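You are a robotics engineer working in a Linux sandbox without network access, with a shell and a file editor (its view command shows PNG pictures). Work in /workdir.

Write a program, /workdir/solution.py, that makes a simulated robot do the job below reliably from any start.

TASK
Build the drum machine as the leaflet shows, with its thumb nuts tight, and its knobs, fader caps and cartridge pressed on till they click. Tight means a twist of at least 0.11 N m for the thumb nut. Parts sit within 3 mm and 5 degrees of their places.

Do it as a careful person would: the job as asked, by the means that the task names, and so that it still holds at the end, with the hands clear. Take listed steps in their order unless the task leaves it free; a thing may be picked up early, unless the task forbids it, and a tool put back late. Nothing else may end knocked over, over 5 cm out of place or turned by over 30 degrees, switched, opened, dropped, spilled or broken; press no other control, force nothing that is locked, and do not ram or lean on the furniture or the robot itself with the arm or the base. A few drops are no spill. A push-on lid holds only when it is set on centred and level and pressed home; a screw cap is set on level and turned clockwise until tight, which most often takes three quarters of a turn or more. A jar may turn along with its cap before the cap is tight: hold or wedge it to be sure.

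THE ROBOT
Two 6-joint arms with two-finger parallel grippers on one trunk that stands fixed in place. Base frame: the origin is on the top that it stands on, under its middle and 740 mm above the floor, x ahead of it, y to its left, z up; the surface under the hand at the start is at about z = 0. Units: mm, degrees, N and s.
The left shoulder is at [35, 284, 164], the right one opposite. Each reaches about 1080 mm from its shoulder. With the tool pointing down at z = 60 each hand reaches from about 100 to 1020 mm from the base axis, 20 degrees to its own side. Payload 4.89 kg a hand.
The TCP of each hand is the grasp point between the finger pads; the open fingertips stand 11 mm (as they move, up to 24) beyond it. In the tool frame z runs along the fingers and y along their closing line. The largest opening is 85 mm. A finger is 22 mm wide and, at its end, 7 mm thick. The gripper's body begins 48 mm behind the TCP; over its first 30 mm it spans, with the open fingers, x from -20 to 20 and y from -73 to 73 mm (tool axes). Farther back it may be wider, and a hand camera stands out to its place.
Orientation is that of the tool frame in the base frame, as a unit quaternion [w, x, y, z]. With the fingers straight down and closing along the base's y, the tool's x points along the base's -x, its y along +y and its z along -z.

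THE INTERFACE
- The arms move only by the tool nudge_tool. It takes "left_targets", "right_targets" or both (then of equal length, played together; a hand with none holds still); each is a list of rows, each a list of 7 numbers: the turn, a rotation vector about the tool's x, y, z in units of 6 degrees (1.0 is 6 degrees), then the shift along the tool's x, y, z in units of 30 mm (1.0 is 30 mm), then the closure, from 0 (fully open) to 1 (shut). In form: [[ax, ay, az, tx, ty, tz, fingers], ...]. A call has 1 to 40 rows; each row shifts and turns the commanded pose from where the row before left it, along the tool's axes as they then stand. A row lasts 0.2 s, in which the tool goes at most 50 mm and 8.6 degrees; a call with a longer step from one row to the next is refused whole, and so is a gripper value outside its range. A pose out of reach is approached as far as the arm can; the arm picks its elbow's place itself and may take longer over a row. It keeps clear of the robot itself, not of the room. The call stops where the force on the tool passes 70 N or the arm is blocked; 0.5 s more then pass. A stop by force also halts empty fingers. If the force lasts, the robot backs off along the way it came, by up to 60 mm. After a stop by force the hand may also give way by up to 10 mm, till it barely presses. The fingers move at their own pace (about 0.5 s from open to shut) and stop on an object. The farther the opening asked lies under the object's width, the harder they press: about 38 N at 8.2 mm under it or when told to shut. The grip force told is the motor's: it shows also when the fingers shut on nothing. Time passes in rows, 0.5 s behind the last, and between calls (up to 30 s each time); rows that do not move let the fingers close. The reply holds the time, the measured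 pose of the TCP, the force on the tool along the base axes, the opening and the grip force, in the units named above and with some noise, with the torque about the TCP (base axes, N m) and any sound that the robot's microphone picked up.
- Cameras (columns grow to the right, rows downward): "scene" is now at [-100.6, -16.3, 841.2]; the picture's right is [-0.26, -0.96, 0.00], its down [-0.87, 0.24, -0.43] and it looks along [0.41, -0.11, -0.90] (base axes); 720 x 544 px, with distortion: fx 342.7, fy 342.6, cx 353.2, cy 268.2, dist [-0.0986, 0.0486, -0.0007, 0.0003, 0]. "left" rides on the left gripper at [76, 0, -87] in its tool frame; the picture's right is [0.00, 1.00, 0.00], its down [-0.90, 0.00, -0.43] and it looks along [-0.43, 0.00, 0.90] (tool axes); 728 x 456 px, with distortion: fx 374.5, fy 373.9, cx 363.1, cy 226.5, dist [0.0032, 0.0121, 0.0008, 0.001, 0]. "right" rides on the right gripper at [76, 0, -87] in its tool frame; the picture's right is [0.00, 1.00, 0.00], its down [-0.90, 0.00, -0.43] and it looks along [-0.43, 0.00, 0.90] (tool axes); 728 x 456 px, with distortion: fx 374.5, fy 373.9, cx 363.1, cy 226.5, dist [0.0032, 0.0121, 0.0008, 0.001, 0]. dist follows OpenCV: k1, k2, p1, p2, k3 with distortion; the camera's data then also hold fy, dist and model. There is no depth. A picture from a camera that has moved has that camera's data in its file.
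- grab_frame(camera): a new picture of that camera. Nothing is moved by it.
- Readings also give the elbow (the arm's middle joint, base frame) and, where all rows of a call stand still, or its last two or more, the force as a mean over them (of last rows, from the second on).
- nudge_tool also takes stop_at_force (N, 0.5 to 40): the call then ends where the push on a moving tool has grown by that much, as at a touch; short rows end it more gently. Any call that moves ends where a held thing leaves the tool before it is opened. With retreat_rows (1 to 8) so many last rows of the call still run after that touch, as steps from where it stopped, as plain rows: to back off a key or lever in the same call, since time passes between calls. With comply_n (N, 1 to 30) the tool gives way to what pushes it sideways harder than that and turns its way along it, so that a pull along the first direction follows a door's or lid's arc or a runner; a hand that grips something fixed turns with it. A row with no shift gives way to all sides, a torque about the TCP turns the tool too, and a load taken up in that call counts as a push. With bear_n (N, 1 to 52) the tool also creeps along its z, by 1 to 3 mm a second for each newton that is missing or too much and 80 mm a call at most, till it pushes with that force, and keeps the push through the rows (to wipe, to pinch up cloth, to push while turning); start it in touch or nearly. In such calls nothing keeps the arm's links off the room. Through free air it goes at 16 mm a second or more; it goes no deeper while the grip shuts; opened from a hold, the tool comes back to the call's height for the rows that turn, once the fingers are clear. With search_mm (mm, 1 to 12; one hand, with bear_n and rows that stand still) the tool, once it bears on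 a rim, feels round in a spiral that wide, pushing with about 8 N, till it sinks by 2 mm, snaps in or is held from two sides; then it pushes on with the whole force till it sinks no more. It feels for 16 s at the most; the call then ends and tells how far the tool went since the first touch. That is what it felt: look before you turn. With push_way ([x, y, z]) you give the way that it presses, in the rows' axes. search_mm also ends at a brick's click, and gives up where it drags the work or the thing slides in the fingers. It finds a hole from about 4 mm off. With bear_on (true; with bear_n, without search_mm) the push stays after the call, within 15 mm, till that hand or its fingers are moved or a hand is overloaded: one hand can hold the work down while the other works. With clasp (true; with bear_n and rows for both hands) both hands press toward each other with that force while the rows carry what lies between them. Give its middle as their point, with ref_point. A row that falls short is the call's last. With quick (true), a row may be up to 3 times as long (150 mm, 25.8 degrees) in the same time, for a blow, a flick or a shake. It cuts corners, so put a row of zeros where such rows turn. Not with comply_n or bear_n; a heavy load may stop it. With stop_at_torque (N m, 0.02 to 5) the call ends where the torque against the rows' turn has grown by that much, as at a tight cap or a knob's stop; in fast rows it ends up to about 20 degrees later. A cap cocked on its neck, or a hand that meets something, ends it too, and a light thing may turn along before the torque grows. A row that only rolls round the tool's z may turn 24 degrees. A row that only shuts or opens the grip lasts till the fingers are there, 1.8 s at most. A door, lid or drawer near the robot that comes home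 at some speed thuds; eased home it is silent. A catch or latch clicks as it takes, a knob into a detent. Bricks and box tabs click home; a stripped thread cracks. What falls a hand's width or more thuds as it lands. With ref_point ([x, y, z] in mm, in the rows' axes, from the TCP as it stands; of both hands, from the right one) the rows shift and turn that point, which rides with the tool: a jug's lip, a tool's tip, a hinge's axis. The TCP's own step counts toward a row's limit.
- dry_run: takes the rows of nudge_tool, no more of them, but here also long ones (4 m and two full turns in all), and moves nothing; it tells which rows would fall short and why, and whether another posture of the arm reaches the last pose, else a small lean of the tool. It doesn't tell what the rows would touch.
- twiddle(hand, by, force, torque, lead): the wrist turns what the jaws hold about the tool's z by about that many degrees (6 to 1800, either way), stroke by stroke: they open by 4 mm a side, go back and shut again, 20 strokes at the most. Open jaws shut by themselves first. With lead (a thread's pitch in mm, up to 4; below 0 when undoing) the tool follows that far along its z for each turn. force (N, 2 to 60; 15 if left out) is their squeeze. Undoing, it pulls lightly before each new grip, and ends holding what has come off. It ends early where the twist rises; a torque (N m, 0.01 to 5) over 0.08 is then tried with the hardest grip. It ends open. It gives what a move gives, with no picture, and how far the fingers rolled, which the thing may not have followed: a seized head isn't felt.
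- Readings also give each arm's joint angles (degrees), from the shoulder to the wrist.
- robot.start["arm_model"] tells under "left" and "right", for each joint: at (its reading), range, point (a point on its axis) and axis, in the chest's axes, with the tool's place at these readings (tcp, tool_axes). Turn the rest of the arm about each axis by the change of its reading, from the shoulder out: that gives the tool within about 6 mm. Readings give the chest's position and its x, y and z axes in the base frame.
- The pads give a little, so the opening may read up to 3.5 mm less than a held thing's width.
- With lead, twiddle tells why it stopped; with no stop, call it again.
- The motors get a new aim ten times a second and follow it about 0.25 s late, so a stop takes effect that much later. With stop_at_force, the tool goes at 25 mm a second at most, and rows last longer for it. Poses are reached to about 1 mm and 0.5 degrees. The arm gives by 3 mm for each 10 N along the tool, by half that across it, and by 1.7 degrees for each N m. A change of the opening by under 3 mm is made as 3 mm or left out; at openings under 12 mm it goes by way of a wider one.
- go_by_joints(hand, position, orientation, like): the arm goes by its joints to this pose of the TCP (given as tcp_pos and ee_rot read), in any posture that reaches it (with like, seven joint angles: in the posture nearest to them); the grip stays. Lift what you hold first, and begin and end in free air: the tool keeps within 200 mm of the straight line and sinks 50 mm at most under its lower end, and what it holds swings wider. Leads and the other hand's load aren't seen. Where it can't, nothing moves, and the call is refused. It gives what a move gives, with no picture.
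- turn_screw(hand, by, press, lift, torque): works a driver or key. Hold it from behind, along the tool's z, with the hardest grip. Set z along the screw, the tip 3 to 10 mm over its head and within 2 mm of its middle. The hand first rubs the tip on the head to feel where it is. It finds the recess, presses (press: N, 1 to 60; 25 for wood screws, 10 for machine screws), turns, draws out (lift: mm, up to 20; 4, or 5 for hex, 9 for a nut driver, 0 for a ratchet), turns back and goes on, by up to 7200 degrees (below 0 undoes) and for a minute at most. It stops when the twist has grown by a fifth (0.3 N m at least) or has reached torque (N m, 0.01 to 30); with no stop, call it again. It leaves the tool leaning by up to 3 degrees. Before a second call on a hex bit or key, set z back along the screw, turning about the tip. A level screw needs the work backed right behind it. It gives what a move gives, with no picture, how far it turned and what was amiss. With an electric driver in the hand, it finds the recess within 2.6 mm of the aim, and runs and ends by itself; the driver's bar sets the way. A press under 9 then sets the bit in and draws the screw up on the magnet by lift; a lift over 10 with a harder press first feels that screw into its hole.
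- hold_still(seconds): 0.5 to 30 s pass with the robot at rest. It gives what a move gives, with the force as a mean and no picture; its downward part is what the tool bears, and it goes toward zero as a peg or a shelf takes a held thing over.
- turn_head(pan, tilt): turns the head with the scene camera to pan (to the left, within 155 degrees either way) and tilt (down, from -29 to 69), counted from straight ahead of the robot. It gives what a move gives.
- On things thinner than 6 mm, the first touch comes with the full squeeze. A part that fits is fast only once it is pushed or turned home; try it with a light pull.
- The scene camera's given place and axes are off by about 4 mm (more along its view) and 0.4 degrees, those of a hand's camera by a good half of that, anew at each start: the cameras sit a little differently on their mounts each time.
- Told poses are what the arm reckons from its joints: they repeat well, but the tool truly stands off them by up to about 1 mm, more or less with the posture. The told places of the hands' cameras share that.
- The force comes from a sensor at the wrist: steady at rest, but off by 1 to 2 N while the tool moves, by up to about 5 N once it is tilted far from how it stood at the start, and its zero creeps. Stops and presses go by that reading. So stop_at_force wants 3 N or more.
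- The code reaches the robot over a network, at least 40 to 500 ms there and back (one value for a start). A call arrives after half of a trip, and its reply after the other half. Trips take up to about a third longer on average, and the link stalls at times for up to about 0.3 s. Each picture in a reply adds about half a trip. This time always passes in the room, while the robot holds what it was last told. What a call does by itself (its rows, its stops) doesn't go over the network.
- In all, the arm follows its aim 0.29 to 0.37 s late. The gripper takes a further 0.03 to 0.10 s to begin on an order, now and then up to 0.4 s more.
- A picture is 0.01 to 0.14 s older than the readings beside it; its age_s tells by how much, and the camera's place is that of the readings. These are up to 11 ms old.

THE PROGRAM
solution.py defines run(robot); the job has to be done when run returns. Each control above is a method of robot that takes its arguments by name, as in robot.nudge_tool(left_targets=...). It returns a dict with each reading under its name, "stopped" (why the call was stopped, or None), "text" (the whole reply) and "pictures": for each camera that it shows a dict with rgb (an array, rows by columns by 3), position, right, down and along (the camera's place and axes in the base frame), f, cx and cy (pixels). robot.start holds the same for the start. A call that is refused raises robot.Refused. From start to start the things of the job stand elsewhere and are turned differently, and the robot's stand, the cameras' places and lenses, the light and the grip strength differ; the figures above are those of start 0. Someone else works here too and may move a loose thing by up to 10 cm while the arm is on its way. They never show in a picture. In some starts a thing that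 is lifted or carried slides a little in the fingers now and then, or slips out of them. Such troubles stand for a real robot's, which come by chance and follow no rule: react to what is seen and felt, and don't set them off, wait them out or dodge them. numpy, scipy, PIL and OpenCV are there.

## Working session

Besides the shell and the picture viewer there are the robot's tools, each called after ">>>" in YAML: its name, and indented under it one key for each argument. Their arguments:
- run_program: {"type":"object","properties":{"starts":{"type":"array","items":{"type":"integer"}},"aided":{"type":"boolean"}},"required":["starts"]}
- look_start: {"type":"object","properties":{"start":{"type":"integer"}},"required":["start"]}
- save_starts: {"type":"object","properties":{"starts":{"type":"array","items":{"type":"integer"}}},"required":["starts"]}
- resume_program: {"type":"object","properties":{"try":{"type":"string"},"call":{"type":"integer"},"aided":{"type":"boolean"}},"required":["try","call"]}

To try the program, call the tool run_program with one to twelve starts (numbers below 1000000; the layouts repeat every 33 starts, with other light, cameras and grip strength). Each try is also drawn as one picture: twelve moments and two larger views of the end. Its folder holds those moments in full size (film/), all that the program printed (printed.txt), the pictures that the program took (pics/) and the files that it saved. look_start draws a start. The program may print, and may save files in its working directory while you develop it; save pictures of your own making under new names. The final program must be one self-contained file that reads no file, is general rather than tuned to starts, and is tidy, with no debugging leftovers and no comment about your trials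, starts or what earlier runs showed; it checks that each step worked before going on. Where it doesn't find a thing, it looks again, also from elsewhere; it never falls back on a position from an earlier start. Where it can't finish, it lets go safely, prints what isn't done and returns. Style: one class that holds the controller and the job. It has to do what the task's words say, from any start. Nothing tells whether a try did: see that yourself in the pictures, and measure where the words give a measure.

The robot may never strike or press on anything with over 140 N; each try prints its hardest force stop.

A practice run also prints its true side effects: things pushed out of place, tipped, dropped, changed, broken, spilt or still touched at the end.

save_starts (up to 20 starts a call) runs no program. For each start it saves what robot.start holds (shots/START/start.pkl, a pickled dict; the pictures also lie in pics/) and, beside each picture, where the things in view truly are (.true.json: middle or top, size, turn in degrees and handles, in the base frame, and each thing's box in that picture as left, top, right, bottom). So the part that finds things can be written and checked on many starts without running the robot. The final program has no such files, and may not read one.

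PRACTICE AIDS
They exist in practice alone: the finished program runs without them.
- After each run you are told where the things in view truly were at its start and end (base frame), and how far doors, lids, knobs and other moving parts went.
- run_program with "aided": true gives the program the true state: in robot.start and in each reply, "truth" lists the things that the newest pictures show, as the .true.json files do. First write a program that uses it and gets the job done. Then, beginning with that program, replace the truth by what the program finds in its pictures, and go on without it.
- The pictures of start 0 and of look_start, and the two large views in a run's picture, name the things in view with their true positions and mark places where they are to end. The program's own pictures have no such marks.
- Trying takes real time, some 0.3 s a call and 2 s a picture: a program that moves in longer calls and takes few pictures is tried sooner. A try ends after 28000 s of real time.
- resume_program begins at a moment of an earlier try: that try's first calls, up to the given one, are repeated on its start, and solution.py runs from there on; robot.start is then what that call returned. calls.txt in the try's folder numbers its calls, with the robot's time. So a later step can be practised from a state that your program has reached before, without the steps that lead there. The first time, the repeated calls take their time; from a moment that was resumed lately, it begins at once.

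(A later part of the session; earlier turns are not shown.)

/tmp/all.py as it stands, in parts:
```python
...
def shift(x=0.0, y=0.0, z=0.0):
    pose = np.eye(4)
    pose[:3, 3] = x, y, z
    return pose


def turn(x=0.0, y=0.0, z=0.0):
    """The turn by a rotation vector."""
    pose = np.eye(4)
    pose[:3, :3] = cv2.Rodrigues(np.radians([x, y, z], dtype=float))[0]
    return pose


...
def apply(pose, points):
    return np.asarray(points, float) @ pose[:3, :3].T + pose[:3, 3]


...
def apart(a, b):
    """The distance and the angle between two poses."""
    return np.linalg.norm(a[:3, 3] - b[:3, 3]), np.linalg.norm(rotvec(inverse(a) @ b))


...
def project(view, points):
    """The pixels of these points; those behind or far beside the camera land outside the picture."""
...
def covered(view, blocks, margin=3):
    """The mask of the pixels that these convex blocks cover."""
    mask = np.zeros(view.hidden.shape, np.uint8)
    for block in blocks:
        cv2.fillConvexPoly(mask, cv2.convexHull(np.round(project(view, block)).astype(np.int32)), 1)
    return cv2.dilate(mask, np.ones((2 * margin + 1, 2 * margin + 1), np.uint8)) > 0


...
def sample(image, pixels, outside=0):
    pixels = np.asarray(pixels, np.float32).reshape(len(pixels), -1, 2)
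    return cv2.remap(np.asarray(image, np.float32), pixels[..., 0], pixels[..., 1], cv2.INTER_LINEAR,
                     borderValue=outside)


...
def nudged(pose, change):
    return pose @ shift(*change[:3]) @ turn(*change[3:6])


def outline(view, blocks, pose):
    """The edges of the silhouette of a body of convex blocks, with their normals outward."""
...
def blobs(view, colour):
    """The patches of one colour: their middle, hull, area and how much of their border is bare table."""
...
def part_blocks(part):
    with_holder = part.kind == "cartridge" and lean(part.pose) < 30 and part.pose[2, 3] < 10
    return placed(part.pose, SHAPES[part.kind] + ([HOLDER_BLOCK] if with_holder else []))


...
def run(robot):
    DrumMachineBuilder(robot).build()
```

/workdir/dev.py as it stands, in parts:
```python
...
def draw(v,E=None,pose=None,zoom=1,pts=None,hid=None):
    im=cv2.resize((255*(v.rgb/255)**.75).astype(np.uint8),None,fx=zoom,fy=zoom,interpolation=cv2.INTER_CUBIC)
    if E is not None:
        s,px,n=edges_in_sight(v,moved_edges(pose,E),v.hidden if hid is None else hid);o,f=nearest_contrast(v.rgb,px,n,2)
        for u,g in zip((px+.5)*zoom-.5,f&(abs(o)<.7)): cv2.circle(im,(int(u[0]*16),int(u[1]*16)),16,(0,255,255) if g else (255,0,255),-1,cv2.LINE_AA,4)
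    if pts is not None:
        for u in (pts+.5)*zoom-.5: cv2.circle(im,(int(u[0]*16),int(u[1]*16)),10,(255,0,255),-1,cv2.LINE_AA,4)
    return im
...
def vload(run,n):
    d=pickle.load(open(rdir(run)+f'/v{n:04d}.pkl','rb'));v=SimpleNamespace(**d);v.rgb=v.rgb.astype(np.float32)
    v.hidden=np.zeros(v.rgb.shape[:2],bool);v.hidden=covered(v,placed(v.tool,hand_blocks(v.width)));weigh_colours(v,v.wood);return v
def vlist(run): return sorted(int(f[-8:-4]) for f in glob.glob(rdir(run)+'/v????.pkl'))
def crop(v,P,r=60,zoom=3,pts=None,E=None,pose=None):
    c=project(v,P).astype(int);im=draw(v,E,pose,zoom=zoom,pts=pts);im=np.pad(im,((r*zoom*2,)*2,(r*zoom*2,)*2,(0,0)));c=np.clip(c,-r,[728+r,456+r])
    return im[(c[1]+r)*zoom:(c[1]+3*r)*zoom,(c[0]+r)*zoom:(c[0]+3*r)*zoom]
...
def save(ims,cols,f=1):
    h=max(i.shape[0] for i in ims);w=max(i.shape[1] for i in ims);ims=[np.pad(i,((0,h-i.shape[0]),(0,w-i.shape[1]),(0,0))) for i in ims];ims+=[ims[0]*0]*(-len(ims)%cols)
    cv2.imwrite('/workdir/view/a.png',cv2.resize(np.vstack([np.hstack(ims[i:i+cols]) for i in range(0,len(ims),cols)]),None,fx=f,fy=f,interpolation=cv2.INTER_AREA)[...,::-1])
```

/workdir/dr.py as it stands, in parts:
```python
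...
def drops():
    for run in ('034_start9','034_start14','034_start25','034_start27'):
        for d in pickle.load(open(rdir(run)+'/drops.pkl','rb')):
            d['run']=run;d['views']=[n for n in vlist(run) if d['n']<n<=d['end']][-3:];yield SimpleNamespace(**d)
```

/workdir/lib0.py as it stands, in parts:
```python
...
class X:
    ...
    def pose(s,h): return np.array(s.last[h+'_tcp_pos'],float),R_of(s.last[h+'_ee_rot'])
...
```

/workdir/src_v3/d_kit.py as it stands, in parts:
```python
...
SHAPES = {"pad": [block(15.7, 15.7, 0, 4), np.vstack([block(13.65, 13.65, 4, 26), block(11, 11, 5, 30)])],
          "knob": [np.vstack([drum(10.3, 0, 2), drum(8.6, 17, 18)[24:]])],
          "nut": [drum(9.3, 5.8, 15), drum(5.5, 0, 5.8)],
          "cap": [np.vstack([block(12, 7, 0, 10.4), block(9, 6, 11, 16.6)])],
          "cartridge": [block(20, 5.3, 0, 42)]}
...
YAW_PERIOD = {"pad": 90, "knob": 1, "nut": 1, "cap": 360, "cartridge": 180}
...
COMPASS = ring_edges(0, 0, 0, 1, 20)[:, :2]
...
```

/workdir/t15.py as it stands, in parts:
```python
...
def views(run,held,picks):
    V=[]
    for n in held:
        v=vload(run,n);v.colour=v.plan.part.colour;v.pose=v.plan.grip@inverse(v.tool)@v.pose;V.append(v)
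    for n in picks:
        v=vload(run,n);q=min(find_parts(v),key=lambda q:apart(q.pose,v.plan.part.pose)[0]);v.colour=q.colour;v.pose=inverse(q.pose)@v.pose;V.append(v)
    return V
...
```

```bash
cd /workdir && cat src/x_debug.py dev.py dr.py e7.py chk.sh sub.py
```

```text
import pickle, zlib, base64, time, traceback, sys
np.set_printoptions(suppress=True, precision=1, linewidth=200)
LOG=open('log.txt','w')
def log(*a): print(*[round(float(x),1) if isinstance(x,float) else x for x in a],file=LOG,flush=True)
def six(T): return np.r_[T[:3,3],rotvec(turn(z=-heading(T))@T)[:2],heading(T)]
def tsix(T): return six(T@DOWN)
class Spy:
    def __init__(s,r,n): s.r=r; s.n=n; s.start=r.start; s.Refused=r.Refused; s.last={}
    def __getattr__(s,k):
        f=getattr(s.r,k)
        def g(**a):
            s.n+=1; r=f(**a); s.last=r
            o={k:(round(float(v),2) if isinstance(v,float) else v) for k,v in a.items() if not k.endswith('targets')}
            h='left' if 'left_targets' in a or a.get('hand')=='left' else 'right'
            o.pop('push_way',0);o.pop('hand',0)
            if k!='grab_frame':
                st=r.get('stopped') or ''
                odd=(st and 'changed by as much' not in st and 'two sides' not in st and 'torque asked' not in st) or r.get('heard','snap')!='snap'
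                known=[a+b for a in HANDS for b in ('_tcp_pos','_ee_rot','_wrist_force','_moment','_width','_gripper_force','_joint angles','_elbow',"_mean force"," joints allow a turn about the tool's z of")]+['stopped','text','clock','chest position','chest axes','head pan, tilt','truth','pictures']
                log('  !#%d'%s.n if odd else '   .%d'%s.n,k[:5],h[0],o or '',r[h+'_tcp_pos'],'F',r[h+'_wrist_force'],'w',r[h+'_width'],st[:130] if odd else st[-0:60].replace('the force on the tool','')[:45],{k[-40:]:str(v)[:120] for k,v in r.items() if k not in known and not k.startswith(('stopped in','stops so','hardest'))} or '')
            return r
        return g
class Debug(DrumMachineBuilder):
    def __init__(s,robot):
        st=pickle.loads(zlib.decompress(base64.b64decode(STATE))) if STATE else None
        super().__init__(Spy(robot,st['n'] if st else 0))
        s.step=0
        if st: vars(s).update(st['vars']); s.sounds=''
    def checkpoint(s,name):
        v={k:x for k,x in vars(s).items() if k!='robot'};v['reading']={k:x for k,x in v['reading'].items() if k!='pictures'}
        open('state_%s.b64'%name,'wb').write(base64.b64encode(zlib.compress(pickle.dumps(dict(n=s.robot.n,vars=v)))))
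    def look(s,hand):
        v=super().look(hand);s.view=None
        d={k:x for k,x in vars(v).items() if k in('pose','lens','dist','tool')}
        d.update(rgb=v.rgb.astype(np.uint8),hand=hand,width=s.width(hand),wood=s.wood[hand],case=s.case,panel=s.panel,fitted=s.fitted,truth=s.robot.last.get('truth'),plan=getattr(s,'plan',None),held=s.held is not None,loose=s.loose)
        pickle.dump(d,open('v%04d.pkl'%s.robot.n,'wb'));log('   .%d look'%s.robot.n,hand[0])
        p=s.held
        if p is not None and hasattr(p,'part'):
            f=fit_edges(v,placed(inverse(p.grip),SHAPES[p.part.kind]),v.tool,[1.5,0.3,3.0,0.2,1.5,0.2],(14,8,5,3,2,2),paint=paint_of(v,p.part.colour));d=inverse(v.tool)@f.pose
            log('  held #%d'%s.robot.n,p.part.kind,d[:3,3],rotvec(d),'%.2f %d'%(f.share,f.count),[(np.round(apply(inverse(v.tool@inverse(p.grip)),t['centre'])-[0,0,t['size'][2]/2*(t['tilt']<30)],1),t['tilt']) for t in s.robot.last.get('truth',[]) if p.part.kind in t['name'] and t['centre'][2]>75])
        return v
    def take(s,plan):
        s.plan=plan
        log(' take #%d'%s.robot.n,plan.part.colour,plan.part.kind,plan.hand,six(plan.part.pose),'cost %.0f'%plan.cost,'' if plan.seat is not None else 'RELAY %s'%tsix(plan.goal@plan.grip),'tool',tsix(plan.part.pose@plan.grip)[3:])
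        r=super().take(plan)
        if not r: log('  !take FAILED #%d'%s.robot.n,s.width(plan.hand),'seen',plan.part.seen,six(plan.part.pose))
        return r
    def holds(s,plan):
        was=s.held;r=super().holds(plan)
        if was is not None and not r: log('  !LOST #%d'%s.robot.n,s.width(plan.hand),tsix(s.tool(plan.hand)))
        return r
    def insert(s,plan):
        n=s.robot.n;r=super().insert(plan);d=s.tool(plan.hand)-s.case@plan.seat@plan.grip
        log('  %sinsert #%d'%('' if r else '!',s.robot.n),plan.part.kind,r,d[:3,3],s.sounds,'case',six(s.case)[[0,1,2,5]]);return r
    def make_fast(s,plan):
        r=super().make_fast(plan);log('  %sfast #%d'%('' if r[0] else '!',s.robot.n),plan.part.kind,r[0],r[1],s.sounds);return r
    def scout(s,*a):
        super().scout(*a)
        if s.step: log('  !scout #%d'%s.robot.n,a[0],np.array(a[1:]))
    def find_case(s,*a):
        b=s.case;r=super().find_case(*a)
        if s.step and (not r or max(apart(b,s.case))>4): log('  !case #%d'%s.robot.n,r,six(b),six(s.case))
        return r
    def take_panel(s,plan):
        s.plan=None;log(' panel #%d'%s.robot.n,plan.hand,six(s.panel),'cost %.0f'%plan.cost,tsix(plan.grip));r=super().take_panel(plan)
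        if not r: log('  !take_panel FAILED #%d'%s.robot.n)
        return r
    def lay_panel(s,plan):
        r=super().lay_panel(plan);log('  %slay_panel #%d'%('' if r else '!',s.robot.n),r,s.panel is not None and six(inverse(s.case)@s.panel));return r
    def panel_in_hand(s,plan):
        g=super().panel_in_hand(plan)
        log('  panel in hand #%d'%s.robot.n,None if g is None else (tsix(plan.grip),six(inverse(s.case)@g)),[(t['centre'],t['yaw'],t['tilt']) for t in s.robot.last.get('truth',[]) if 'panel' in t['name']])
        return g
    def calibrate(s,hand):
        super().calibrate(hand);d=inverse(MOUNT)@s.mount[hand];log(' mount',hand,d[:3,3],rotvec(d)*10)
    def fly(s,hand,goal,*k):
        r=super().fly(hand,goal,*k)
        if not r: log('  !fly FAILED #%d'%s.robot.n,hand,tsix(goal),tsix(s.tool(hand)))
        return r
    def survey(s):
        super().survey();log(' survey',six(s.case),s.panel is not None and six(s.panel),{k:sum(p.kind==k for p in s.loose) for k in KINDS})
    def steps(s):
        def wrap(i,name,f):
            def g():
                s.step=i;s.checkpoint('%02d'%i)
                log('== %d %s #%d t=%.0f cpu=%.0f'%(i,name,s.robot.n,s.reading['clock'],time.process_time()));f()
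            return g
        return [(name,wrap(i,name,f)) for i,(name,f) in enumerate(super().steps()) if s.step<=i<UNTIL]
def run(robot):
    s=Debug(robot)
    try: script(s)
    except Exception: log('  !CRASH',traceback.format_exc());print('CRASH')
    s.step+=1;s.checkpoint('last');log('END #%d t=%.0f'%(s.robot.n,s.reading['clock']))
def script(s): s.build()
import glob,pickle,sys,time
open('/tmp/all.py','w').write(''.join(open(f).read() for f in sorted(glob.glob('/workdir/src/[a-g]_*.py'))));exec(compile(open('/tmp/all.py').read(),'/tmp/all.py','exec'))
from geo import tile
np.set_printoptions(suppress=True,precision=2,linewidth=150)
def hview(e,fix=np.zeros(6)):
    (tag,rd),c,r=e;p=r['pictures'][c];tool=told_pose(p)@inverse(MOUNT);tool[:3,3]=rd[c+'_tcp_pos']
    v=make_view(p,nudged(tool@MOUNT,fix));v.tool=tool;v.hidden=covered(v,[apply(tool,b) for b in hand_blocks(rd[c+'_width'])]);return v
def draw(v,E=None,pose=None,zoom=1,pts=None,hid=None):
    im=cv2.resize((255*(v.rgb/255)**.75).astype(np.uint8),None,fx=zoom,fy=zoom,interpolation=cv2.INTER_CUBIC)
    if E is not None:
        s,px,n=edges_in_sight(v,moved_edges(pose,E),v.hidden if hid is None else hid);o,f=nearest_contrast(v.rgb,px,n,2)
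        for u,g in zip((px+.5)*zoom-.5,f&(abs(o)<.7)): cv2.circle(im,(int(u[0]*16),int(u[1]*16)),16,(0,255,255) if g else (255,0,255),-1,cv2.LINE_AA,4)
    if pts is not None:
        for u in (pts+.5)*zoom-.5: cv2.circle(im,(int(u[0]*16),int(u[1]*16)),10,(255,0,255),-1,cv2.LINE_AA,4)
    return im
def ld(n): return pickle.load(open(glob.glob(f'/workdir/runs/{n}_*/pics.pkl')[0],'rb'))
def six(T): return np.r_[T[:3,3],rotvec(turn(z=-heading(T))@T)[:2],heading(T)]
from scipy.optimize import least_squares
def refine(model,d0,views,poses,spread=[3,3,2,.5,.5,1],reaches=(4,3,2,2),pr=.05):
    keys=list(d0);nk=len(keys);x=np.r_[list(d0.values()),np.zeros(6*len(views))].astype(float);x0=x.copy()
    for reach in reaches:
        E=model(dict(zip(keys,x)));obs=[]
        for i,v in enumerate(views):
            s,px,n=edges_in_sight(v,moved_edges(nudged(poses[i],x[nk+6*i:nk+6*i+6]),E),v.hidden);o,f=nearest_contrast(v.rgb,px,n,reach);obs.append((np.flatnonzero(s)[f],(px+n*o[:,None])[f],n[f]))
        def g(x):
            E=model(dict(zip(keys,x)))
            return np.concatenate([((project(v,apply(nudged(poses[i],x[nk+6*i:nk+6*i+6]),E[s,:3]))-q)*n).sum(1) for i,(v,(s,q,n)) in enumerate(zip(views,obs))]+[(x-x0)[:nk]*pr,x[nk:]/np.tile(spread,len(views))])
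        r=g(x);J=np.stack([(g(x+1e-4*e)-r)/1e-4 for e in np.eye(len(x))],1)
        for k in range(6):
            r=g(x);w=1/(1+(r/(reach*.25))**2);w[-len(x):]=1;x=x-np.linalg.solve(J.T@(J*w[:,None]),J.T@(w*r))
    print({k:round(float(v),2) for k,v in zip(keys,x)},np.median(abs(r)))
    return dict(zip(keys,x)),[nudged(p,x[nk+6*i:nk+6*i+6]) for i,p in enumerate(poses)]
import json
SURVEYS={int(p.split('start')[1].split('/')[0]):p for p in sorted(glob.glob('/workdir/runs/01[12]_*/pics.pkl'))}
def truth(k): return json.load(open(f'/workdir/shots/{k%33}/pics/000_scene.true.json'))['things']
def refine_sil(model,d0,views,pose,colour,spread=[1,1,.4,.01,.01,3],pr=.2,reaches=(6,4,3,2,2),lean_=0.01):
    keys=list(d0);nk=len(keys);x=np.r_[list(d0.values()),-.6,np.zeros(6),np.zeros(6*len(views))].astype(float);x0=x.copy()
    PO=lambda x,i:nudged(nudged(pose,x[nk+1:nk+7]),x[nk+7+6*i:nk+13+6*i])
    for reach in reaches:
        B=model(dict(zip(keys,x)));obs=[]
        D=[np.vstack(model(dict(zip(keys,x[:nk]+1e-3*e))))-np.vstack(B) for e in np.eye(nk)];A=np.vstack(B)
        for i,v in enumerate(views):
            E=outline(v,B,PO(x,i));s,px,n=edges_in_sight(v,moved_edges(PO(x,i),E),v.hidden);o,f=nearest_contrast(paint_of(v,colour or v.colour),px,n,reach)
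            E=E[s][f];rel=A[None]-E[:,None,:3];al=(rel*E[:,None,3:6]).sum(2);on=np.linalg.norm(rel-al[...,None]*E[:,None,3:6],axis=2)<1e-5
            ia=np.where(on&(al<0),al,-1e9).argmax(1);ib=np.where(on&(al>=0),al,1e9).argmin(1);r=np.arange(len(E));t=(-al[r,ia]/(al[r,ib]-al[r,ia]))[:,None]
            obs.append((ia,ib,t,(px+n*o[:,None])[f],n[f]))
        def g(x):
            A=np.vstack(model(dict(zip(keys,x))))
            return np.concatenate([((project(v,apply(PO(x,i),A[ia]*(1-t)+A[ib]*t))-q)*n).sum(1)+x[nk] for i,(v,(ia,ib,t,q,n)) in enumerate(zip(views,obs))]+[(x-x0)[:nk]*(pr if reach<5 else 9),(x-x0)[nk:nk+7]/[.3,9,9,.01,lean_,.01,20],x[nk+7:]/np.tile(spread,len(views))])
        r=g(x);J=np.stack([(g(x+1e-4*e)-r)/1e-4 for e in np.eye(len(x))],1)
        for k in range(6):
            r=g(x);w=1/(1+(r/(reach*.3))**2);w[-len(x):]=1;x=x-np.linalg.solve(J.T@(J*w[:,None]),J.T@(w*r))
    print({k:round(float(v),2) for k,v in zip(keys,x)},x[nk:nk+7],np.median(abs(r)).round(2),x[nk+7:].reshape(-1,6)[:,2])
    out=[]
    for i,v in enumerate(views):
        B=model(dict(zip(keys,x)));px=project(v,apply(PO(x,i),outline(v,B,PO(x,i))[:,:3]));c=px.mean(0).astype(int);r=int(abs(px-c).max()+6)
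        out.append(cv2.resize(draw(v,zoom=3,pts=px)[max(0,c[1]-r)*3:(c[1]+r)*3,max(0,c[0]-r)*3:(c[0]+r)*3],(200,200),interpolation=cv2.INTER_AREA))
    return out

def vload(run,n):
    d=pickle.load(open(rdir(run)+f'/v{n:04d}.pkl','rb'));v=SimpleNamespace(**d);v.rgb=v.rgb.astype(np.float32)
    v.hidden=np.zeros(v.rgb.shape[:2],bool);v.hidden=covered(v,placed(v.tool,hand_blocks(v.width)));weigh_colours(v,v.wood);return v
def vlist(run): return sorted(int(f[-8:-4]) for f in glob.glob(rdir(run)+'/v????.pkl'))
def crop(v,P,r=60,zoom=3,pts=None,E=None,pose=None):
    c=project(v,P).astype(int);im=draw(v,E,pose,zoom=zoom,pts=pts);im=np.pad(im,((r*zoom*2,)*2,(r*zoom*2,)*2,(0,0)));c=np.clip(c,-r,[728+r,456+r])
    return im[(c[1]+r)*zoom:(c[1]+3*r)*zoom,(c[0]+r)*zoom:(c[0]+3*r)*zoom]
def state(run,name):
    import zlib,base64
    return pickle.loads(zlib.decompress(base64.b64decode(open(rdir(run)+f'/state_{name}.b64').read())))
def rdir(run):
    import os
    return f'/workdir/runs/{run}' if os.path.isdir(f'/workdir/runs/{run}') else glob.glob(f'/workdir/runs/{run}*')[0]
def bot(run,name):
    b=DrumMachineBuilder(SimpleNamespace(start=state(run,name)['vars']['reading']));vars(b).update(state(run,name)['vars']);return b
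def save(ims,cols,f=1):
    h=max(i.shape[0] for i in ims);w=max(i.shape[1] for i in ims);ims=[np.pad(i,((0,h-i.shape[0]),(0,w-i.shape[1]),(0,0))) for i in ims];ims+=[ims[0]*0]*(-len(ims)%cols)
    cv2.imwrite('/workdir/view/a.png',cv2.resize(np.vstack([np.hstack(ims[i:i+cols]) for i in range(0,len(ims),cols)]),None,fx=f,fy=f,interpolation=cv2.INTER_AREA)[...,::-1])
from dev import *
def drops():
    for run in ('034_start9','034_start14','034_start25','034_start27'):
        for d in pickle.load(open(rdir(run)+'/drops.pkl','rb')):
            d['run']=run;d['views']=[n for n in vlist(run) if d['n']<n<=d['end']][-3:];yield SimpleNamespace(**d)

def script(s):
    rng=np.random.default_rng(int(s.reading['left_joint angles'][0]*100)%1000)
    s.survey();out=[]
    todo=[p for p in s.loose if p.kind!='pad']+[p for p in s.loose if p.kind=='pad'][:5]
    for part in todo:
        if not any(part is p for p in s.loose): continue
        room=s.room(part);spots=free_spots(room)[:3]
        lying=lean(part.pose)>30
        grips=lying_grips(part) if lying else upright_grips(part.kind)
        goals=[(flat(*sp,0)@turn(z=y)@shift(*-part.pose[:2,3])@part.pose,0) for sp in spots for y in range(0,360,60)]
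        plan=plan_carry(part,grips,goals,room)
        if plan is None or plan.cost>40 or not s.take(plan): continue
        h=plan.hand;T=plan.goal@plan.grip
        if not s.travel(h,at_height(T,140)): break
        for _ in range(20):
            D=at_height(T,rng.uniform(70,120))@turn(*rng.uniform(-1,1,2)*rng.choice([5,35,45]),0)
            if pose_cost(h,raised(D,-10),40,room)<10: break
        else: D=at_height(T,120)
        s.move(h,[D]);s.grip(h,plan.width+10);s.held=None;s.move(h,[at_height(T,260)],0);v=s.look(h)
        name=lambda t:part.kind in t['name'] and (part.kind not in('pad','knob') or part.colour in t['name'])
        c=[t for t in s.robot.last.get('truth',[]) if name(t) and all(np.hypot(*(p.pose[:2,3]-t['centre'][:2]))>12 for p in s.loose) and all(np.hypot(*np.subtract(o['t']['centre'],t['centre'])[:2])>5 for o in out if o['t'])]
        spot=min((t['centre'] for t in c),key=lambda q:np.hypot(*(D[:2,3]-q[:2])),default=D[:3,3])
        n=s.robot.n;V=s.views_round(np.array(spot));tr=[t for t in s.robot.last.get('truth',[]) if name(t)]
        t=min(tr,key=lambda t:np.hypot(*np.subtract(t['centre'],spot)[:2]),default=None)
        out.append(dict(kind=part.kind,colour=part.colour,n=n,end=s.robot.n,t=t,drop=D));log('  !DROP',part.kind,part.colour,n,len(V),D[:3,3],round(lean(D)),t and (t['centre'],t['tilt']))
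        pickle.dump(out,open('drops.pkl','wb'))
        if t: s.clutter|=stamp([block(12,12,0,9,*t['centre'][:2])])>0 if 0 else False
        if t: s.loose.append(SimpleNamespace(kind='pad',colour='x',pose=shift(*t['centre'][:2]),blind=[],seen=False,scale=9,oriented=True))
#!/bin/bash
for d in runs/$1_*; do echo "## $d"; grep -E '^ *!|END|RELAY.*nut|nut.*RELAY' $d/log.txt | grep -v '!case #[0-9]* True' | cut -c1-${2:-170} | awk '/!scout/{n++;next} {if(n)print "   scouts",n;n=0;print}' | head -${3:-14}; done
def sub(f,a,b):
    f='/workdir/src/'+[x for x in __import__('os').listdir('/workdir/src') if x.startswith(f+'_')][0]
    s=open(f).read();assert s.count(a)==1,(f,s.count(a),a);open(f,'w').write(s.replace(a,b))
def between(f,a,b,new):
    f='/workdir/src/'+[x for x in __import__('os').listdir('/workdir/src') if x.startswith(f+'_')][0]
    s=open(f).read();assert s.count(a)==1,(f,s.count(a),a);i=s.index(a);j=s.index(b,i+1) if b else len(s);open(f,'w').write(s[:i]+new+s[j:])
```

```bash
cd /workdir && grep -H -B1 -A0 'LOST' runs/0[23]*/log.txt | grep -v '^--' | cut -c1-200 | head -40; grep -c 'cartridge.*RELAY' runs/0[23]*/log.txt | grep -v ':0'; cat > s1.py <<'E'
from dr import *
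ims=[]
for d in drops():
    if d.kind in('cartridge','cap'):
        print(d.run,d.kind,d.views,d.drop[:3,3])
        if d.kind=='cartridge':
            for n in d.views: ims.append(draw(vload(d.run,n)))
L=vlist('033_start22');ims.append(draw(vload('033_start22',L[-1])));ims.append(draw(vload('033_start22',L[14])))
save(ims,3,0.7)
E
python3 s1.py
```

```text
runs/024_start0/log.txt-  !#221 nudge l  [373.0, -253.6, 104.5] F [-0.3, -0.2, -0.4] w 0.0 stopped in row 40 (left hand): the held thing left the tool; the commanded pose is now the measured one {'upp
runs/024_start0/log.txt:  !LOST #221 0.0 [ 373.  -253.6  104.5   -0.4   -0.1  -99.2]
runs/024_start1/log.txt-   .74 nudge l  [172.1, -188.6, 41.8] F [-0.6, -0.6, 0.8] w 0.0  
runs/024_start1/log.txt:  !LOST #74 0.0 [ 172.1 -188.6   41.8   -0.1   -0.2   67.5]
runs/024_start12/log.txt-   .63 nudge l  [446.8, -190.1, 41.4] F [-0.4, 0.2, 0.6] w 0.0  
runs/024_start12/log.txt:  !LOST #63 0.0 [ 446.8 -190.1   41.4   -0.     0.3 -141.1]
runs/024_start2/log.txt-   .171 nudge l  [140.4, -187.1, 41.2] F [0.3, 0.0, 0.4] w 0.0  
runs/024_start2/log.txt:  !LOST #171 0.0 [ 140.4 -187.1   41.2   -0.     0.2  166.6]
runs/025_start11/log.txt-   .28 nudge l  [473.1, -11.4, 40.7] F [0.6, 0.1, 0.3] w 0.0  
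runs/025_start11/log.txt:  !LOST #28 0.0 [473.1 -11.4  40.7   0.1   0.1 117.6]
runs/025_start5/log.txt-   .89 nudge l  [495.9, 69.5, 41.8] F [0.4, 0.7, -0.1] w 0.0  
runs/025_start5/log.txt:  !LOST #89 0.0 [495.9  69.5  41.8  -0.2   0.  -78.8]
runs/025_start6/log.txt-   .28 nudge l  [110.7, 109.0, 41.7] F [0.3, -0.3, 0.0] w 0.0  
runs/025_start6/log.txt:  !LOST #28 0.0 [110.7 109.   41.7   0.1   0.1 109.2]
runs/025_start9/log.txt-   .211 nudge r  [407.8, -478.2, 105.0] F [-0.9, 1.3, -3.5] w 10.1  
runs/025_start9/log.txt:  !LOST #211 10.1 [ 407.8 -478.2  105.    -1.5    0.2  -62.3]
runs/028_start1/log.txt-   .224 nudge r  [413.1, -462.6, 23.9] F [-0.7, 1.0, 0.3] w 0.0  
runs/028_start1/log.txt:  !LOST #224 0.0 [ 413.1 -462.6   23.9    0.    -0.3  118.3]
runs/028_start11/log.txt-   .224 look r
runs/028_start11/log.txt:  !LOST #224 0.0 [ 186.7 -774.5   77.1    1.6   -0.1   -1.3]
runs/028_start17/log.txt-   .117 nudge r  [128.5, 129.4, 41.5] F [-0.1, 0.1, 0.4] w 0.0  
runs/028_start17/log.txt:  !LOST #117 0.0 [128.5 129.4  41.5   0.   -0.1 150.9]
runs/032_start16/log.txt-   .92 nudge l  [-1.5, 130.3, 41.8] F [-0.4, -0.1, 0.0] w 0.0  
runs/032_start16/log.txt:  !LOST #92 0.0 [  -1.5  130.3   41.8   -0.1    0.2 -164.6]
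runs/032_start19/log.txt-   .116 nudge r  [470.5, -121.4, 41.5] F [1.0, 0.7, 1.0] w 0.0  
runs/032_start19/log.txt:  !LOST #116 0.0 [ 470.5 -121.4   41.5    0.    -0.2  174.7]
runs/032_start21/log.txt-   .110 nudge l  [504.0, 140.7, 41.7] F [0.1, 0.1, 0.8] w 0.0  
runs/032_start21/log.txt:  !LOST #110 0.0 [504.  140.7  41.7   0.4  -0.1 -10.8]
runs/033_start13/log.txt-  !fly FAILED #149 left [ 292.9 -308.3  140.     0.1   -0.    87.7] [456.6 -70.8 139.8   0.   -0.3 124.7]
runs/033_start13/log.txt:  !LOST #149 0.0 [456.6 -70.8 139.8   0.   -0.3 124.7]
runs/033_start13/log.txt-  !#473 nudge r  [414.2, -551.8, 139.6] F [0.5, 0.3, -0.3] w 0.0 stopped in row 7 (right hand): the held thing left the tool; the commanded pose is now the measured one {'hear
runs/033_start13/log.txt:  !LOST #473 0.0 [ 414.2 -551.8  139.6   -0.1  -14.8   11.2]
runs/033_start22/log.txt-   .60 nudge r  [99.1, 232.7, 41.5] F [0.0, 0.0, 0.5] w 0.0  
runs/033_start22/log.txt:  !LOST #60 0.0 [  99.1  232.7   41.5   -0.3    0.  -120.3]
runs/033_start22/log.txt-  !#145 nudge r  [326.8, 35.9, 138.1] F [-0.2, -0.3, -0.1] w 0.0 stopped in row 6 (right hand): the held thing left the tool; the commanded pose is now the measured one 
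runs/033_start22/log.txt:  !LOST #145 0.0 [326.8  35.9 138.1  -0.4  -0.  129.1]
runs/033_start23/log.txt-  !#71 nudge l  [544.4, 115.4, 139.4] F [-0.2, 0.3, -0.1] w 0.0 stopped in row 6 (left hand): the held thing left the tool; the commanded pose is now the measured one {'heard'
runs/033_start23/log.txt:  !LOST #71 0.0 [544.4 115.4 139.4   0.1   0.2 114.1]
runs/033_start23/log.txt-  !#297 nudge l  [305.4, -28.9, 132.8] F [-0.8, -0.3, -0.1] w 0.0 stopped in row 6 (left hand): the held thing left the tool; the commanded pose is now the measured one 
runs/033_start23/log.txt:  !LOST #297 0.0 [ 305.4  -28.9  132.8   -0.2    0.1 -169.2]
runs/034_start14/log.txt:1
runs/034_start25/log.txt:1
runs/034_start27/log.txt:1
runs/034_start9/log.txt:1
034_start9 cap [106, 108, 110] [323.17  10.73  88.63]
034_start9 cartridge [125, 127, 129] [200.27 -18.86  75.67]
034_start9 cap [200, 202, 204] [ 460.39 -119.95   82.56]
034_start14 cap [120, 122, 124] [298.94  92.62 103.32]
034_start14 cap [139, 141, 143] [331.34 109.16  84.58]
034_start14 cartridge [157, 159, 161] [236.51 163.9   75.83]
034_start25 cap [101, 103, 105] [443.47 139.53  81.69]
034_start25 cap [118, 120, 122] [475.84 136.72  96.14]
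034_start25 cartridge [138, 140, 142] [ 458.14 -141.97   86.73]
034_start27 cap [80, 82, 84] [445.55  70.17 105.51]
034_start27 cartridge [99, 101, 103] [ 460.07 -113.98   73.47]
034_start27 cap [192, 194, 196] [373.55 108.2   84.82]
```

View /workdir/view/a.png

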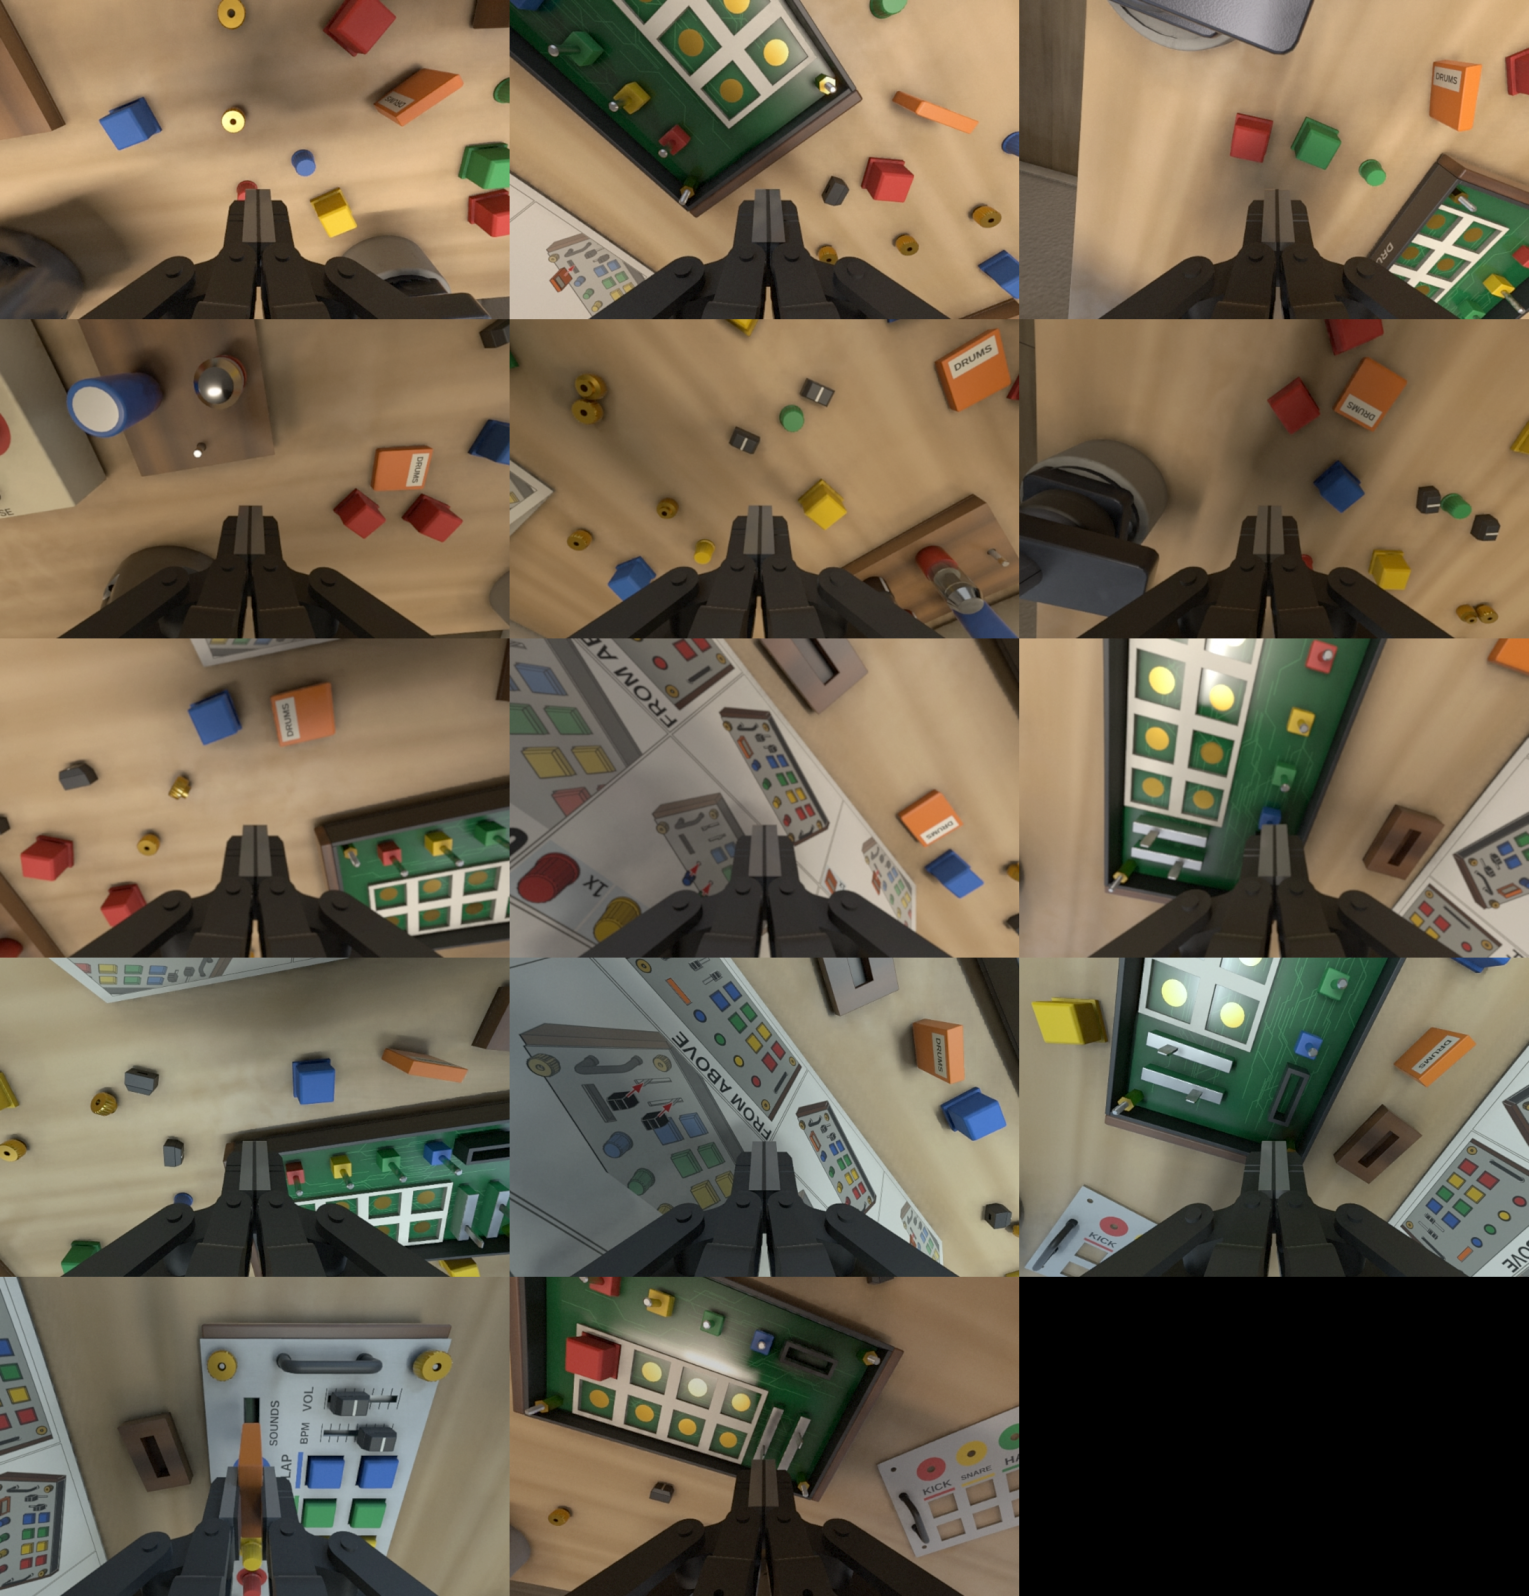

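```bash
cd /workdir && cat >> src/d_kit.py <<'E'


# ---------------------------------------------------------------- finding a part that has fallen

def attitudes(kind):
    """Turns, about 15 degrees apart, that cover the ways in which a part can lie."""
    return [turn(z=yaw) @ turn(x=tilt) @ turn(z=roll) for tilt in range(0, 181, 15)
            for yaw in np.linspace(0, 360, 1 + int(24 * np.sin(np.radians(tilt))), endpoint=False)
            for roll in range(0, min(180, YAW_PERIOD[kind]), 15)]


def sight(view, colour, spot):
    """How far the blob nearest to a spot reaches in each direction and where it may go on unseen; or None."""
    scale, pixel = view.lens[0, 0] / np.linalg.norm(spot - view.pose[:3, 3]), project(view, spot)
    near = [blob for blob in blobs(view, colour)
            if np.linalg.norm(blob.middle - pixel) < 35 * scale and blob.area > 100 * scale ** 2]
    if not near:
        return None
    blob = min(near, key=lambda blob: np.linalg.norm(blob.middle - pixel))
    reach = blob.hull @ COMPASS.T
    return SimpleNamespace(view=view, scale=scale, middle=blob.middle, reach=reach.max(0) + 1.2,
                           whole=sample(view.hidden, blob.hull[reach.argmax(0)] + 2 * COMPASS, 1)[:, 0] < 0.1)


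def fit_fallen(sights, kind, spot):
    """The pose in which a part of this kind explains its outlines in several views best, and the misfit in mm."""
    corners = np.vstack(SHAPES[kind])
    centred = shift(z=-corners[:, 2].max() / 2)
    corners, whole = apply(centred, corners), np.concatenate([seen.whole for seen in sights])
    slides = np.kron(np.eye(len(sights)), COMPASS)

    def excess(points):
        return np.concatenate([((project(seen.view, points) @ COMPASS.T).max(-2) - seen.reach) / seen.scale
                               for seen in sights], -1)

    def misses(x, pose):
        over = excess(apply(nudged(pose, x), corners)) + slides @ x[7:] + x[6]
        return np.r_[np.where(whole, over, np.minimum(over, 0.1 * over)), x[6:]]

    spot = least_squares(lambda x: np.concatenate([project(seen.view, x) - seen.middle for seen in sights]), spot).x
    poses = [shift(*spot) @ attitude for attitude in attitudes(kind)]
    over = excess(np.array([apply(pose, corners) for pose in poses]))
    slopes = excess(spot + np.eye(3)[:, None]) - excess(spot[None])
    ways = -over[:, whole] @ np.linalg.pinv(slopes[:, whole])
    over += ways @ slopes
    order = np.argsort(np.abs(np.where(whole, over, np.minimum(over, 0))).sum(1))
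    guesses = []
    for index in order[:150]:
        if all(poses[index][:3, 2] @ guess[:3, 2] < 0.85 for guess in guesses):
            guesses.append(shift(*ways[index]) @ poses[index])
    fits = [(least_squares(misses, np.zeros(7 + 2 * len(sights)), loss="soft_l1", f_scale=0.3, args=(guess,),
                           x_scale=[1, 1, 1, 5, 5, 5] + [1] * (1 + 2 * len(sights)), max_nfev=20), guess)
            for guess in guesses[:8]]
    fit, guess = min(fits, key=lambda pair: pair[0].cost)
    fit_fallen.all = sorted((round(f.cost, 1), round(np.degrees(np.arccos(nudged(g, f.x)[2, 2])))) for f, g in fits)
    fit_fallen.x = fit.x
    return nudged(guess, fit.x) @ centred, np.abs(fit.fun).mean()
E
cat > t13.py <<'E'
from dr import *
tot=[];ims=[]
for d in drops():
    V=[vload(d.run,n) for n in d.views]
    if len(V)<2: print(d.run,d.kind,'few');continue
    spot=np.array(d.t['centre'] if d.t else [*d.drop[:2,3],8],float)
    for v in V:
        v.hidden=v.hidden|covered(v,[b for p in v.loose if p.colour==d.colour and apart(p.pose,shift(*spot))[0]>16 for b in part_blocks(p)],2)
    S=[s for v in V for s in [sight(v,d.colour,spot)] if s]
    if len(S)<2: print(d.run,d.kind,d.colour,'unseen',len(V));continue
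    t0=time.time();pose,err=fit_fallen(S,d.kind,spot)
    C=apply(pose,np.vstack(SHAPES[d.kind]));c=apply(pose,[0,0,np.vstack(SHAPES[d.kind])[:,2].max()/2])
    tilt=np.degrees(np.arccos(pose[2,2]));bad=d.t and abs(tilt-d.t['tilt'])>12
    print('BAD' if bad else '   ',d.run[9:],d.views[0],d.colour,d.kind,len(S),'tilt %.0f'%tilt,d.t and d.t['tilt'],'dc',d.t and (c-spot).round(1),'low %.1f err %.2f b %.2f'%(C[:,2].min(),err,fit_fallen.x[6]),'open',sum((~s.whole).sum() for s in S),[(float(a),int(b)) for a,b in fit_fallen.all[:3]],'%.1fs'%(time.time()-t0))
    if bad or err>.45: ims+=[crop(s.view,c,40,3,pts=project(s.view,apply(pose,outline(s.view,SHAPES[d.kind],pose)[:,:3]))) for s in (S*2)[:3]]
if ims: save(ims,6)
E
python3 t13.py
```

```text
    9 37 yellow knob 3 tilt 1 0 dc [ 0.2  0.6 -0.3] low -0.6 err 0.19 b 0.67 open 0 [(1.6, 1), (7.8, 178), (15.4, 93)] 0.3s
    9 66 yellow nut 3 tilt 8 0 dc [ 0.3  0.4 -0.8] low -1.0 err 0.23 b 0.66 open 0 [(2.1, 8), (2.2, 1), (2.2, 3)] 0.3s
    9 85 yellow nut 3 tilt 12 0 dc [ 1.   0.3 -0.9] low -1.3 err 0.32 b 0.68 open 0 [(3.6, 12), (3.8, 174), (4.0, 3)] 0.3s
    9 106 black cap 3 tilt 90 None dc None low -0.5 err 0.26 b 0.06 open 0 [(2.5, 90), (2.5, 90), (5.7, 8)] 0.3s
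    9 125 orange cartridge 3 tilt 93 None dc None low -0.4 err 0.69 b 0.23 open 0 [(10.0, 87), (10.0, 87), (10.0, 93)] 0.3s
    9 144 red knob 2 tilt 88 90 dc [ 0.5 -0.1  0.7] low 0.2 err 0.39 b -0.16 open 0 [(3.2, 88), (8.3, 88), (8.5, 164)] 0.2s
    9 161 green knob 3 tilt 1 None dc None low 0.1 err 0.23 b -0.01 open 0 [(2.1, 1), (8.8, 176), (17.1, 93)] 0.3s
034_start9 knob blue unseen 3
    9 200 black cap 3 tilt 88 None dc None low -2.0 err 0.46 b 0.20 open 0 [(5.9, 88), (5.9, 88), (7.6, 7)] 0.4s
BAD 9 220 yellow nut 3 tilt 147 0 dc [ 1.4 -1.3  2. ] low -1.3 err 0.80 b 0.16 open 0 [(12.2, 147), (12.3, 146), (13.5, 30)] 0.4s
BAD 9 237 yellow nut 3 tilt 3 180 dc [-0.2  0.1 -4.9] low -4.7 err 0.22 b 0.34 open 0 [(1.9, 3), (2.0, 178), (2.1, 5)] 0.3s
    9 254 red pad 3 tilt 1 0 dc [ 0.2 -0.2  1.7] low 1.4 err 0.26 b -0.06 open 0 [(2.6, 1), (10.5, 90), (12.4, 90)] 0.3s
    9 273 red pad 3 tilt 178 180 dc [-0.   0.5 -0.7] low -1.0 err 0.33 b 0.03 open 0 [(3.6, 178), (14.2, 89), (14.4, 88)] 0.3s
    9 290 yellow pad 3 tilt 137 135 dc [ 0.4 -1.8  1. ] low 0.9 err 1.66 b 0.85 open 0 [(29.3, 137), (34.7, 89), (35.7, 43)] 0.4s
    9 307 green pad 3 tilt 95 95 dc [0.2 0.4 0.9] low 0.9 err 0.29 b -0.19 open 0 [(3.1, 95), (3.1, 95), (11.9, 3)] 0.3s
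    9 324 yellow pad 3 tilt 95 95 dc [-0.2 -0.2  0.9] low 1.0 err 0.33 b 0.42 open 0 [(3.5, 95), (3.5, 96), (14.2, 5)] 0.3s
    14 39 yellow nut 3 tilt 6 0 dc [ 0.4  0.  -0.5] low -0.5 err 0.30 b 0.93 open 0 [(3.3, 2), (3.3, 6), (3.4, 7)] 0.4s
    14 66 yellow nut 3 tilt 177 180 dc [-0.6  0.7  0.3] low 0.3 err 0.20 b 0.46 open 0 [(1.7, 174), (1.7, 177), (1.8, 1)] 0.4s
    14 84 yellow nut 3 tilt 176 180 dc [-0.1  0.4  0.6] low 0.4 err 0.27 b 0.42 open 9 [(2.8, 4), (2.8, 176), (2.9, 174)] 0.4s
    14 103 green knob 3 tilt 2 None dc None low -0.6 err 0.18 b -0.03 open 0 [(1.6, 2), (7.7, 179), (16.1, 123)] 0.3s
    14 120 black cap 3 tilt 134 None dc None low -9.2 err 0.67 b -0.05 open 0 [(9.7, 134), (9.7, 134), (11.3, 49)] 0.3s
    14 139 black cap 2 tilt 83 None dc None low -1.3 err 1.85 b -2.80 open 0 [(21.7, 83), (22.0, 87), (22.2, 99)] 0.3s
034_start14 cartridge orange unseen 3
    14 176 red knob 3 tilt 90 90 dc [ 0.3 -0.1  0.5] low 0.3 err 0.37 b -0.42 open 0 [(4.2, 90), (4.2, 90), (4.2, 90)] 0.3s
034_start14 knob blue unseen 3
    14 214 yellow knob 3 tilt 91 90 dc [ 0.   0.9 -0.1] low -0.3 err 0.27 b 0.48 open 0 [(2.7, 91), (2.7, 91), (10.3, 88)] 0.3s
    14 234 green pad 3 tilt 96 95 dc [ 0.3 -0.   1.1] low 1.2 err 0.51 b -0.24 open 0 [(7.0, 96), (14.5, 3), (16.9, 84)] 0.3s
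034_start14 pad blue unseen 3
034_start14 pad red unseen 3
    14 289 yellow pad 3 tilt 1 None dc None low 0.9 err 0.28 b 0.52 open 0 [(2.8, 1), (11.2, 92), (14.3, 176)] 0.3s
    14 308 blue pad 3 tilt 96 95 dc [-0.3  1.   0.7] low 0.8 err 0.33 b -0.22 open 0 [(3.6, 96), (15.1, 9), (16.1, 173)] 0.3s
    25 37 red knob 3 tilt 1 0 dc [ 0.1  0.3 -0.6] low -0.8 err 0.16 b 0.27 open 0 [(1.3, 1), (8.4, 178), (15.5, 91)] 0.3s
    25 55 yellow nut 3 tilt 0 0 dc [-0.   0.1 -1. ] low -0.5 err 0.26 b 0.82 open 0 [(2.6, 0), (2.6, 5), (2.6, 6)] 0.4s
    25 82 yellow nut 3 tilt 88 90 dc [ 0.3 -0.2  0.8] low 1.5 err 0.36 b -0.04 open 0 [(4.2, 88), (6.1, 161), (6.1, 163)] 0.4s
    25 101 black cap 2 tilt 76 None dc None low -2.8 err 0.32 b 0.20 open 0 [(2.4, 76), (4.8, 10), (4.8, 108)] 0.2s
    25 118 black cap 3 tilt 77 None dc None low -2.1 err 0.44 b 0.41 open 0 [(5.5, 77), (5.5, 77), (5.6, 76)] 0.4s
034_start25 cartridge orange unseen 3
    25 155 yellow knob 3 tilt 177 180 dc [-0.   0.   2.5] low 2.0 err 0.46 b 0.29 open 0 [(5.7, 177), (10.2, 12), (12.8, 87)] 0.3s
    25 175 yellow nut 3 tilt 87 90 dc [-0.6  0.1  0.2] low 0.8 err 0.44 b 0.00 open 0 [(5.8, 87), (7.6, 168), (8.1, 41)] 0.4s
    25 193 blue knob 3 tilt 86 None dc None low 0.8 err 0.45 b -0.95 open 0 [(5.5, 86), (13.1, 171), (14.3, 94)] 0.3s
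BAD 25 213 yellow nut 3 tilt 174 0 dc [-0.1  0.7  5.8] low 5.4 err 0.40 b 0.82 open 0 [(4.7, 174), (4.8, 3), (4.8, 5)] 0.4s
034_start25 knob green unseen 3
    25 249 blue pad 3 tilt 180 180 dc [ 0.3  0.5 -0.1] low -0.1 err 0.31 b -0.32 open 0 [(3.2, 180), (16.8, 88), (16.9, 6)] 0.3s
    25 270 yellow pad 3 tilt 94 95 dc [0.5 0.5 0.9] low 0.9 err 0.31 b 0.43 open 0 [(3.4, 94), (11.3, 3), (16.7, 87)] 0.3s
BAD 25 290 yellow pad 3 tilt 138 95 dc [-18.    9.7   7.1] low 3.0 err 7.25 b 8.41 open 5 [(140.2, 138), (142.2, 78), (143.3, 106)] 0.5s
    25 307 green pad 3 tilt 1 0 dc [0.2 0.2 2.2] low 1.7 err 0.29 b -0.40 open 0 [(2.9, 1), (10.2, 91), (13.8, 91)] 0.3s
    25 324 green pad 3 tilt 95 95 dc [-0.3  0.3  1.3] low 1.6 err 0.33 b -0.44 open 0 [(3.5, 95), (3.5, 95), (14.7, 176)] 0.3s
    27 36 yellow nut 3 tilt 89 90 dc [-0.3 -0.  -0.2] low 0.5 err 0.32 b 0.10 open 0 [(3.6, 89), (5.8, 19), (6.4, 175)] 0.4s
    27 63 yellow nut 3 tilt 56 48 dc [-0.2 -0.2 -0.4] low -0.2 err 0.31 b 0.34 open 0 [(3.4, 56), (3.4, 56), (7.2, 31)] 0.4s
034_start27 cap black unseen 3
    27 99 orange cartridge 3 tilt 179 None dc None low 3.2 err 0.37 b -0.29 open 0 [(4.3, 1), (4.3, 1), (4.3, 179)] 0.3s
    27 118 red knob 3 tilt 89 90 dc [0.1 0.1 1.1] low 0.7 err 0.29 b -0.41 open 0 [(3.2, 89), (9.5, 62), (9.5, 86)] 0.3s
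    27 136 green knob 3 tilt 90 90 dc [-0.8 -0.7  0.8] low 0.6 err 0.35 b -0.56 open 0 [(4.0, 90), (4.0, 90), (10.8, 83)] 0.3s
034_start27 knob blue unseen 3
    27 172 yellow nut 3 tilt 87 90 dc [ 0.1 -0.5  1.2] low 1.8 err 0.51 b -0.16 open 0 [(6.5, 87), (7.1, 158), (8.2, 36)] 0.4s
034_start27 cap black unseen 3
BAD 27 210 yellow nut 3 tilt 177 0 dc [-0.3 -0.4  5.1] low 5.2 err 0.23 b 0.55 open 0 [(2.2, 2), (2.2, 2), (2.2, 177)] 0.4s
    27 227 blue pad 3 tilt 179 180 dc [ 0.6 -0.3 -0.5] low -0.7 err 0.35 b 0.14 open 0 [(4.1, 179), (14.4, 87), (14.6, 6)] 0.3s
    27 246 yellow pad 3 tilt 95 95 dc [0.2 0.5 0.5] low 0.8 err 0.28 b 0.56 open 0 [(2.7, 95), (12.8, 175), (19.9, 91)] 0.3s
    27 265 green pad 3 tilt 1 0 dc [-0.3  0.1  1.7] low 1.4 err 0.32 b -0.05 open 0 [(3.5, 1), (9.9, 90), (12.2, 87)] 0.3s
    27 282 blue pad 3 tilt 93 95 dc [-0.5  0.9  1.5] low 1.3 err 0.87 b 0.01 open 0 [(14.0, 93), (22.1, 1), (25.4, 88)] 0.3s
    27 299 red pad 3 tilt 179 180 dc [ 0.1 -0.4 -0.8] low -1.1 err 0.36 b 0.11 open 0 [(4.1, 179), (16.1, 88), (16.5, 70)] 0.3s
```

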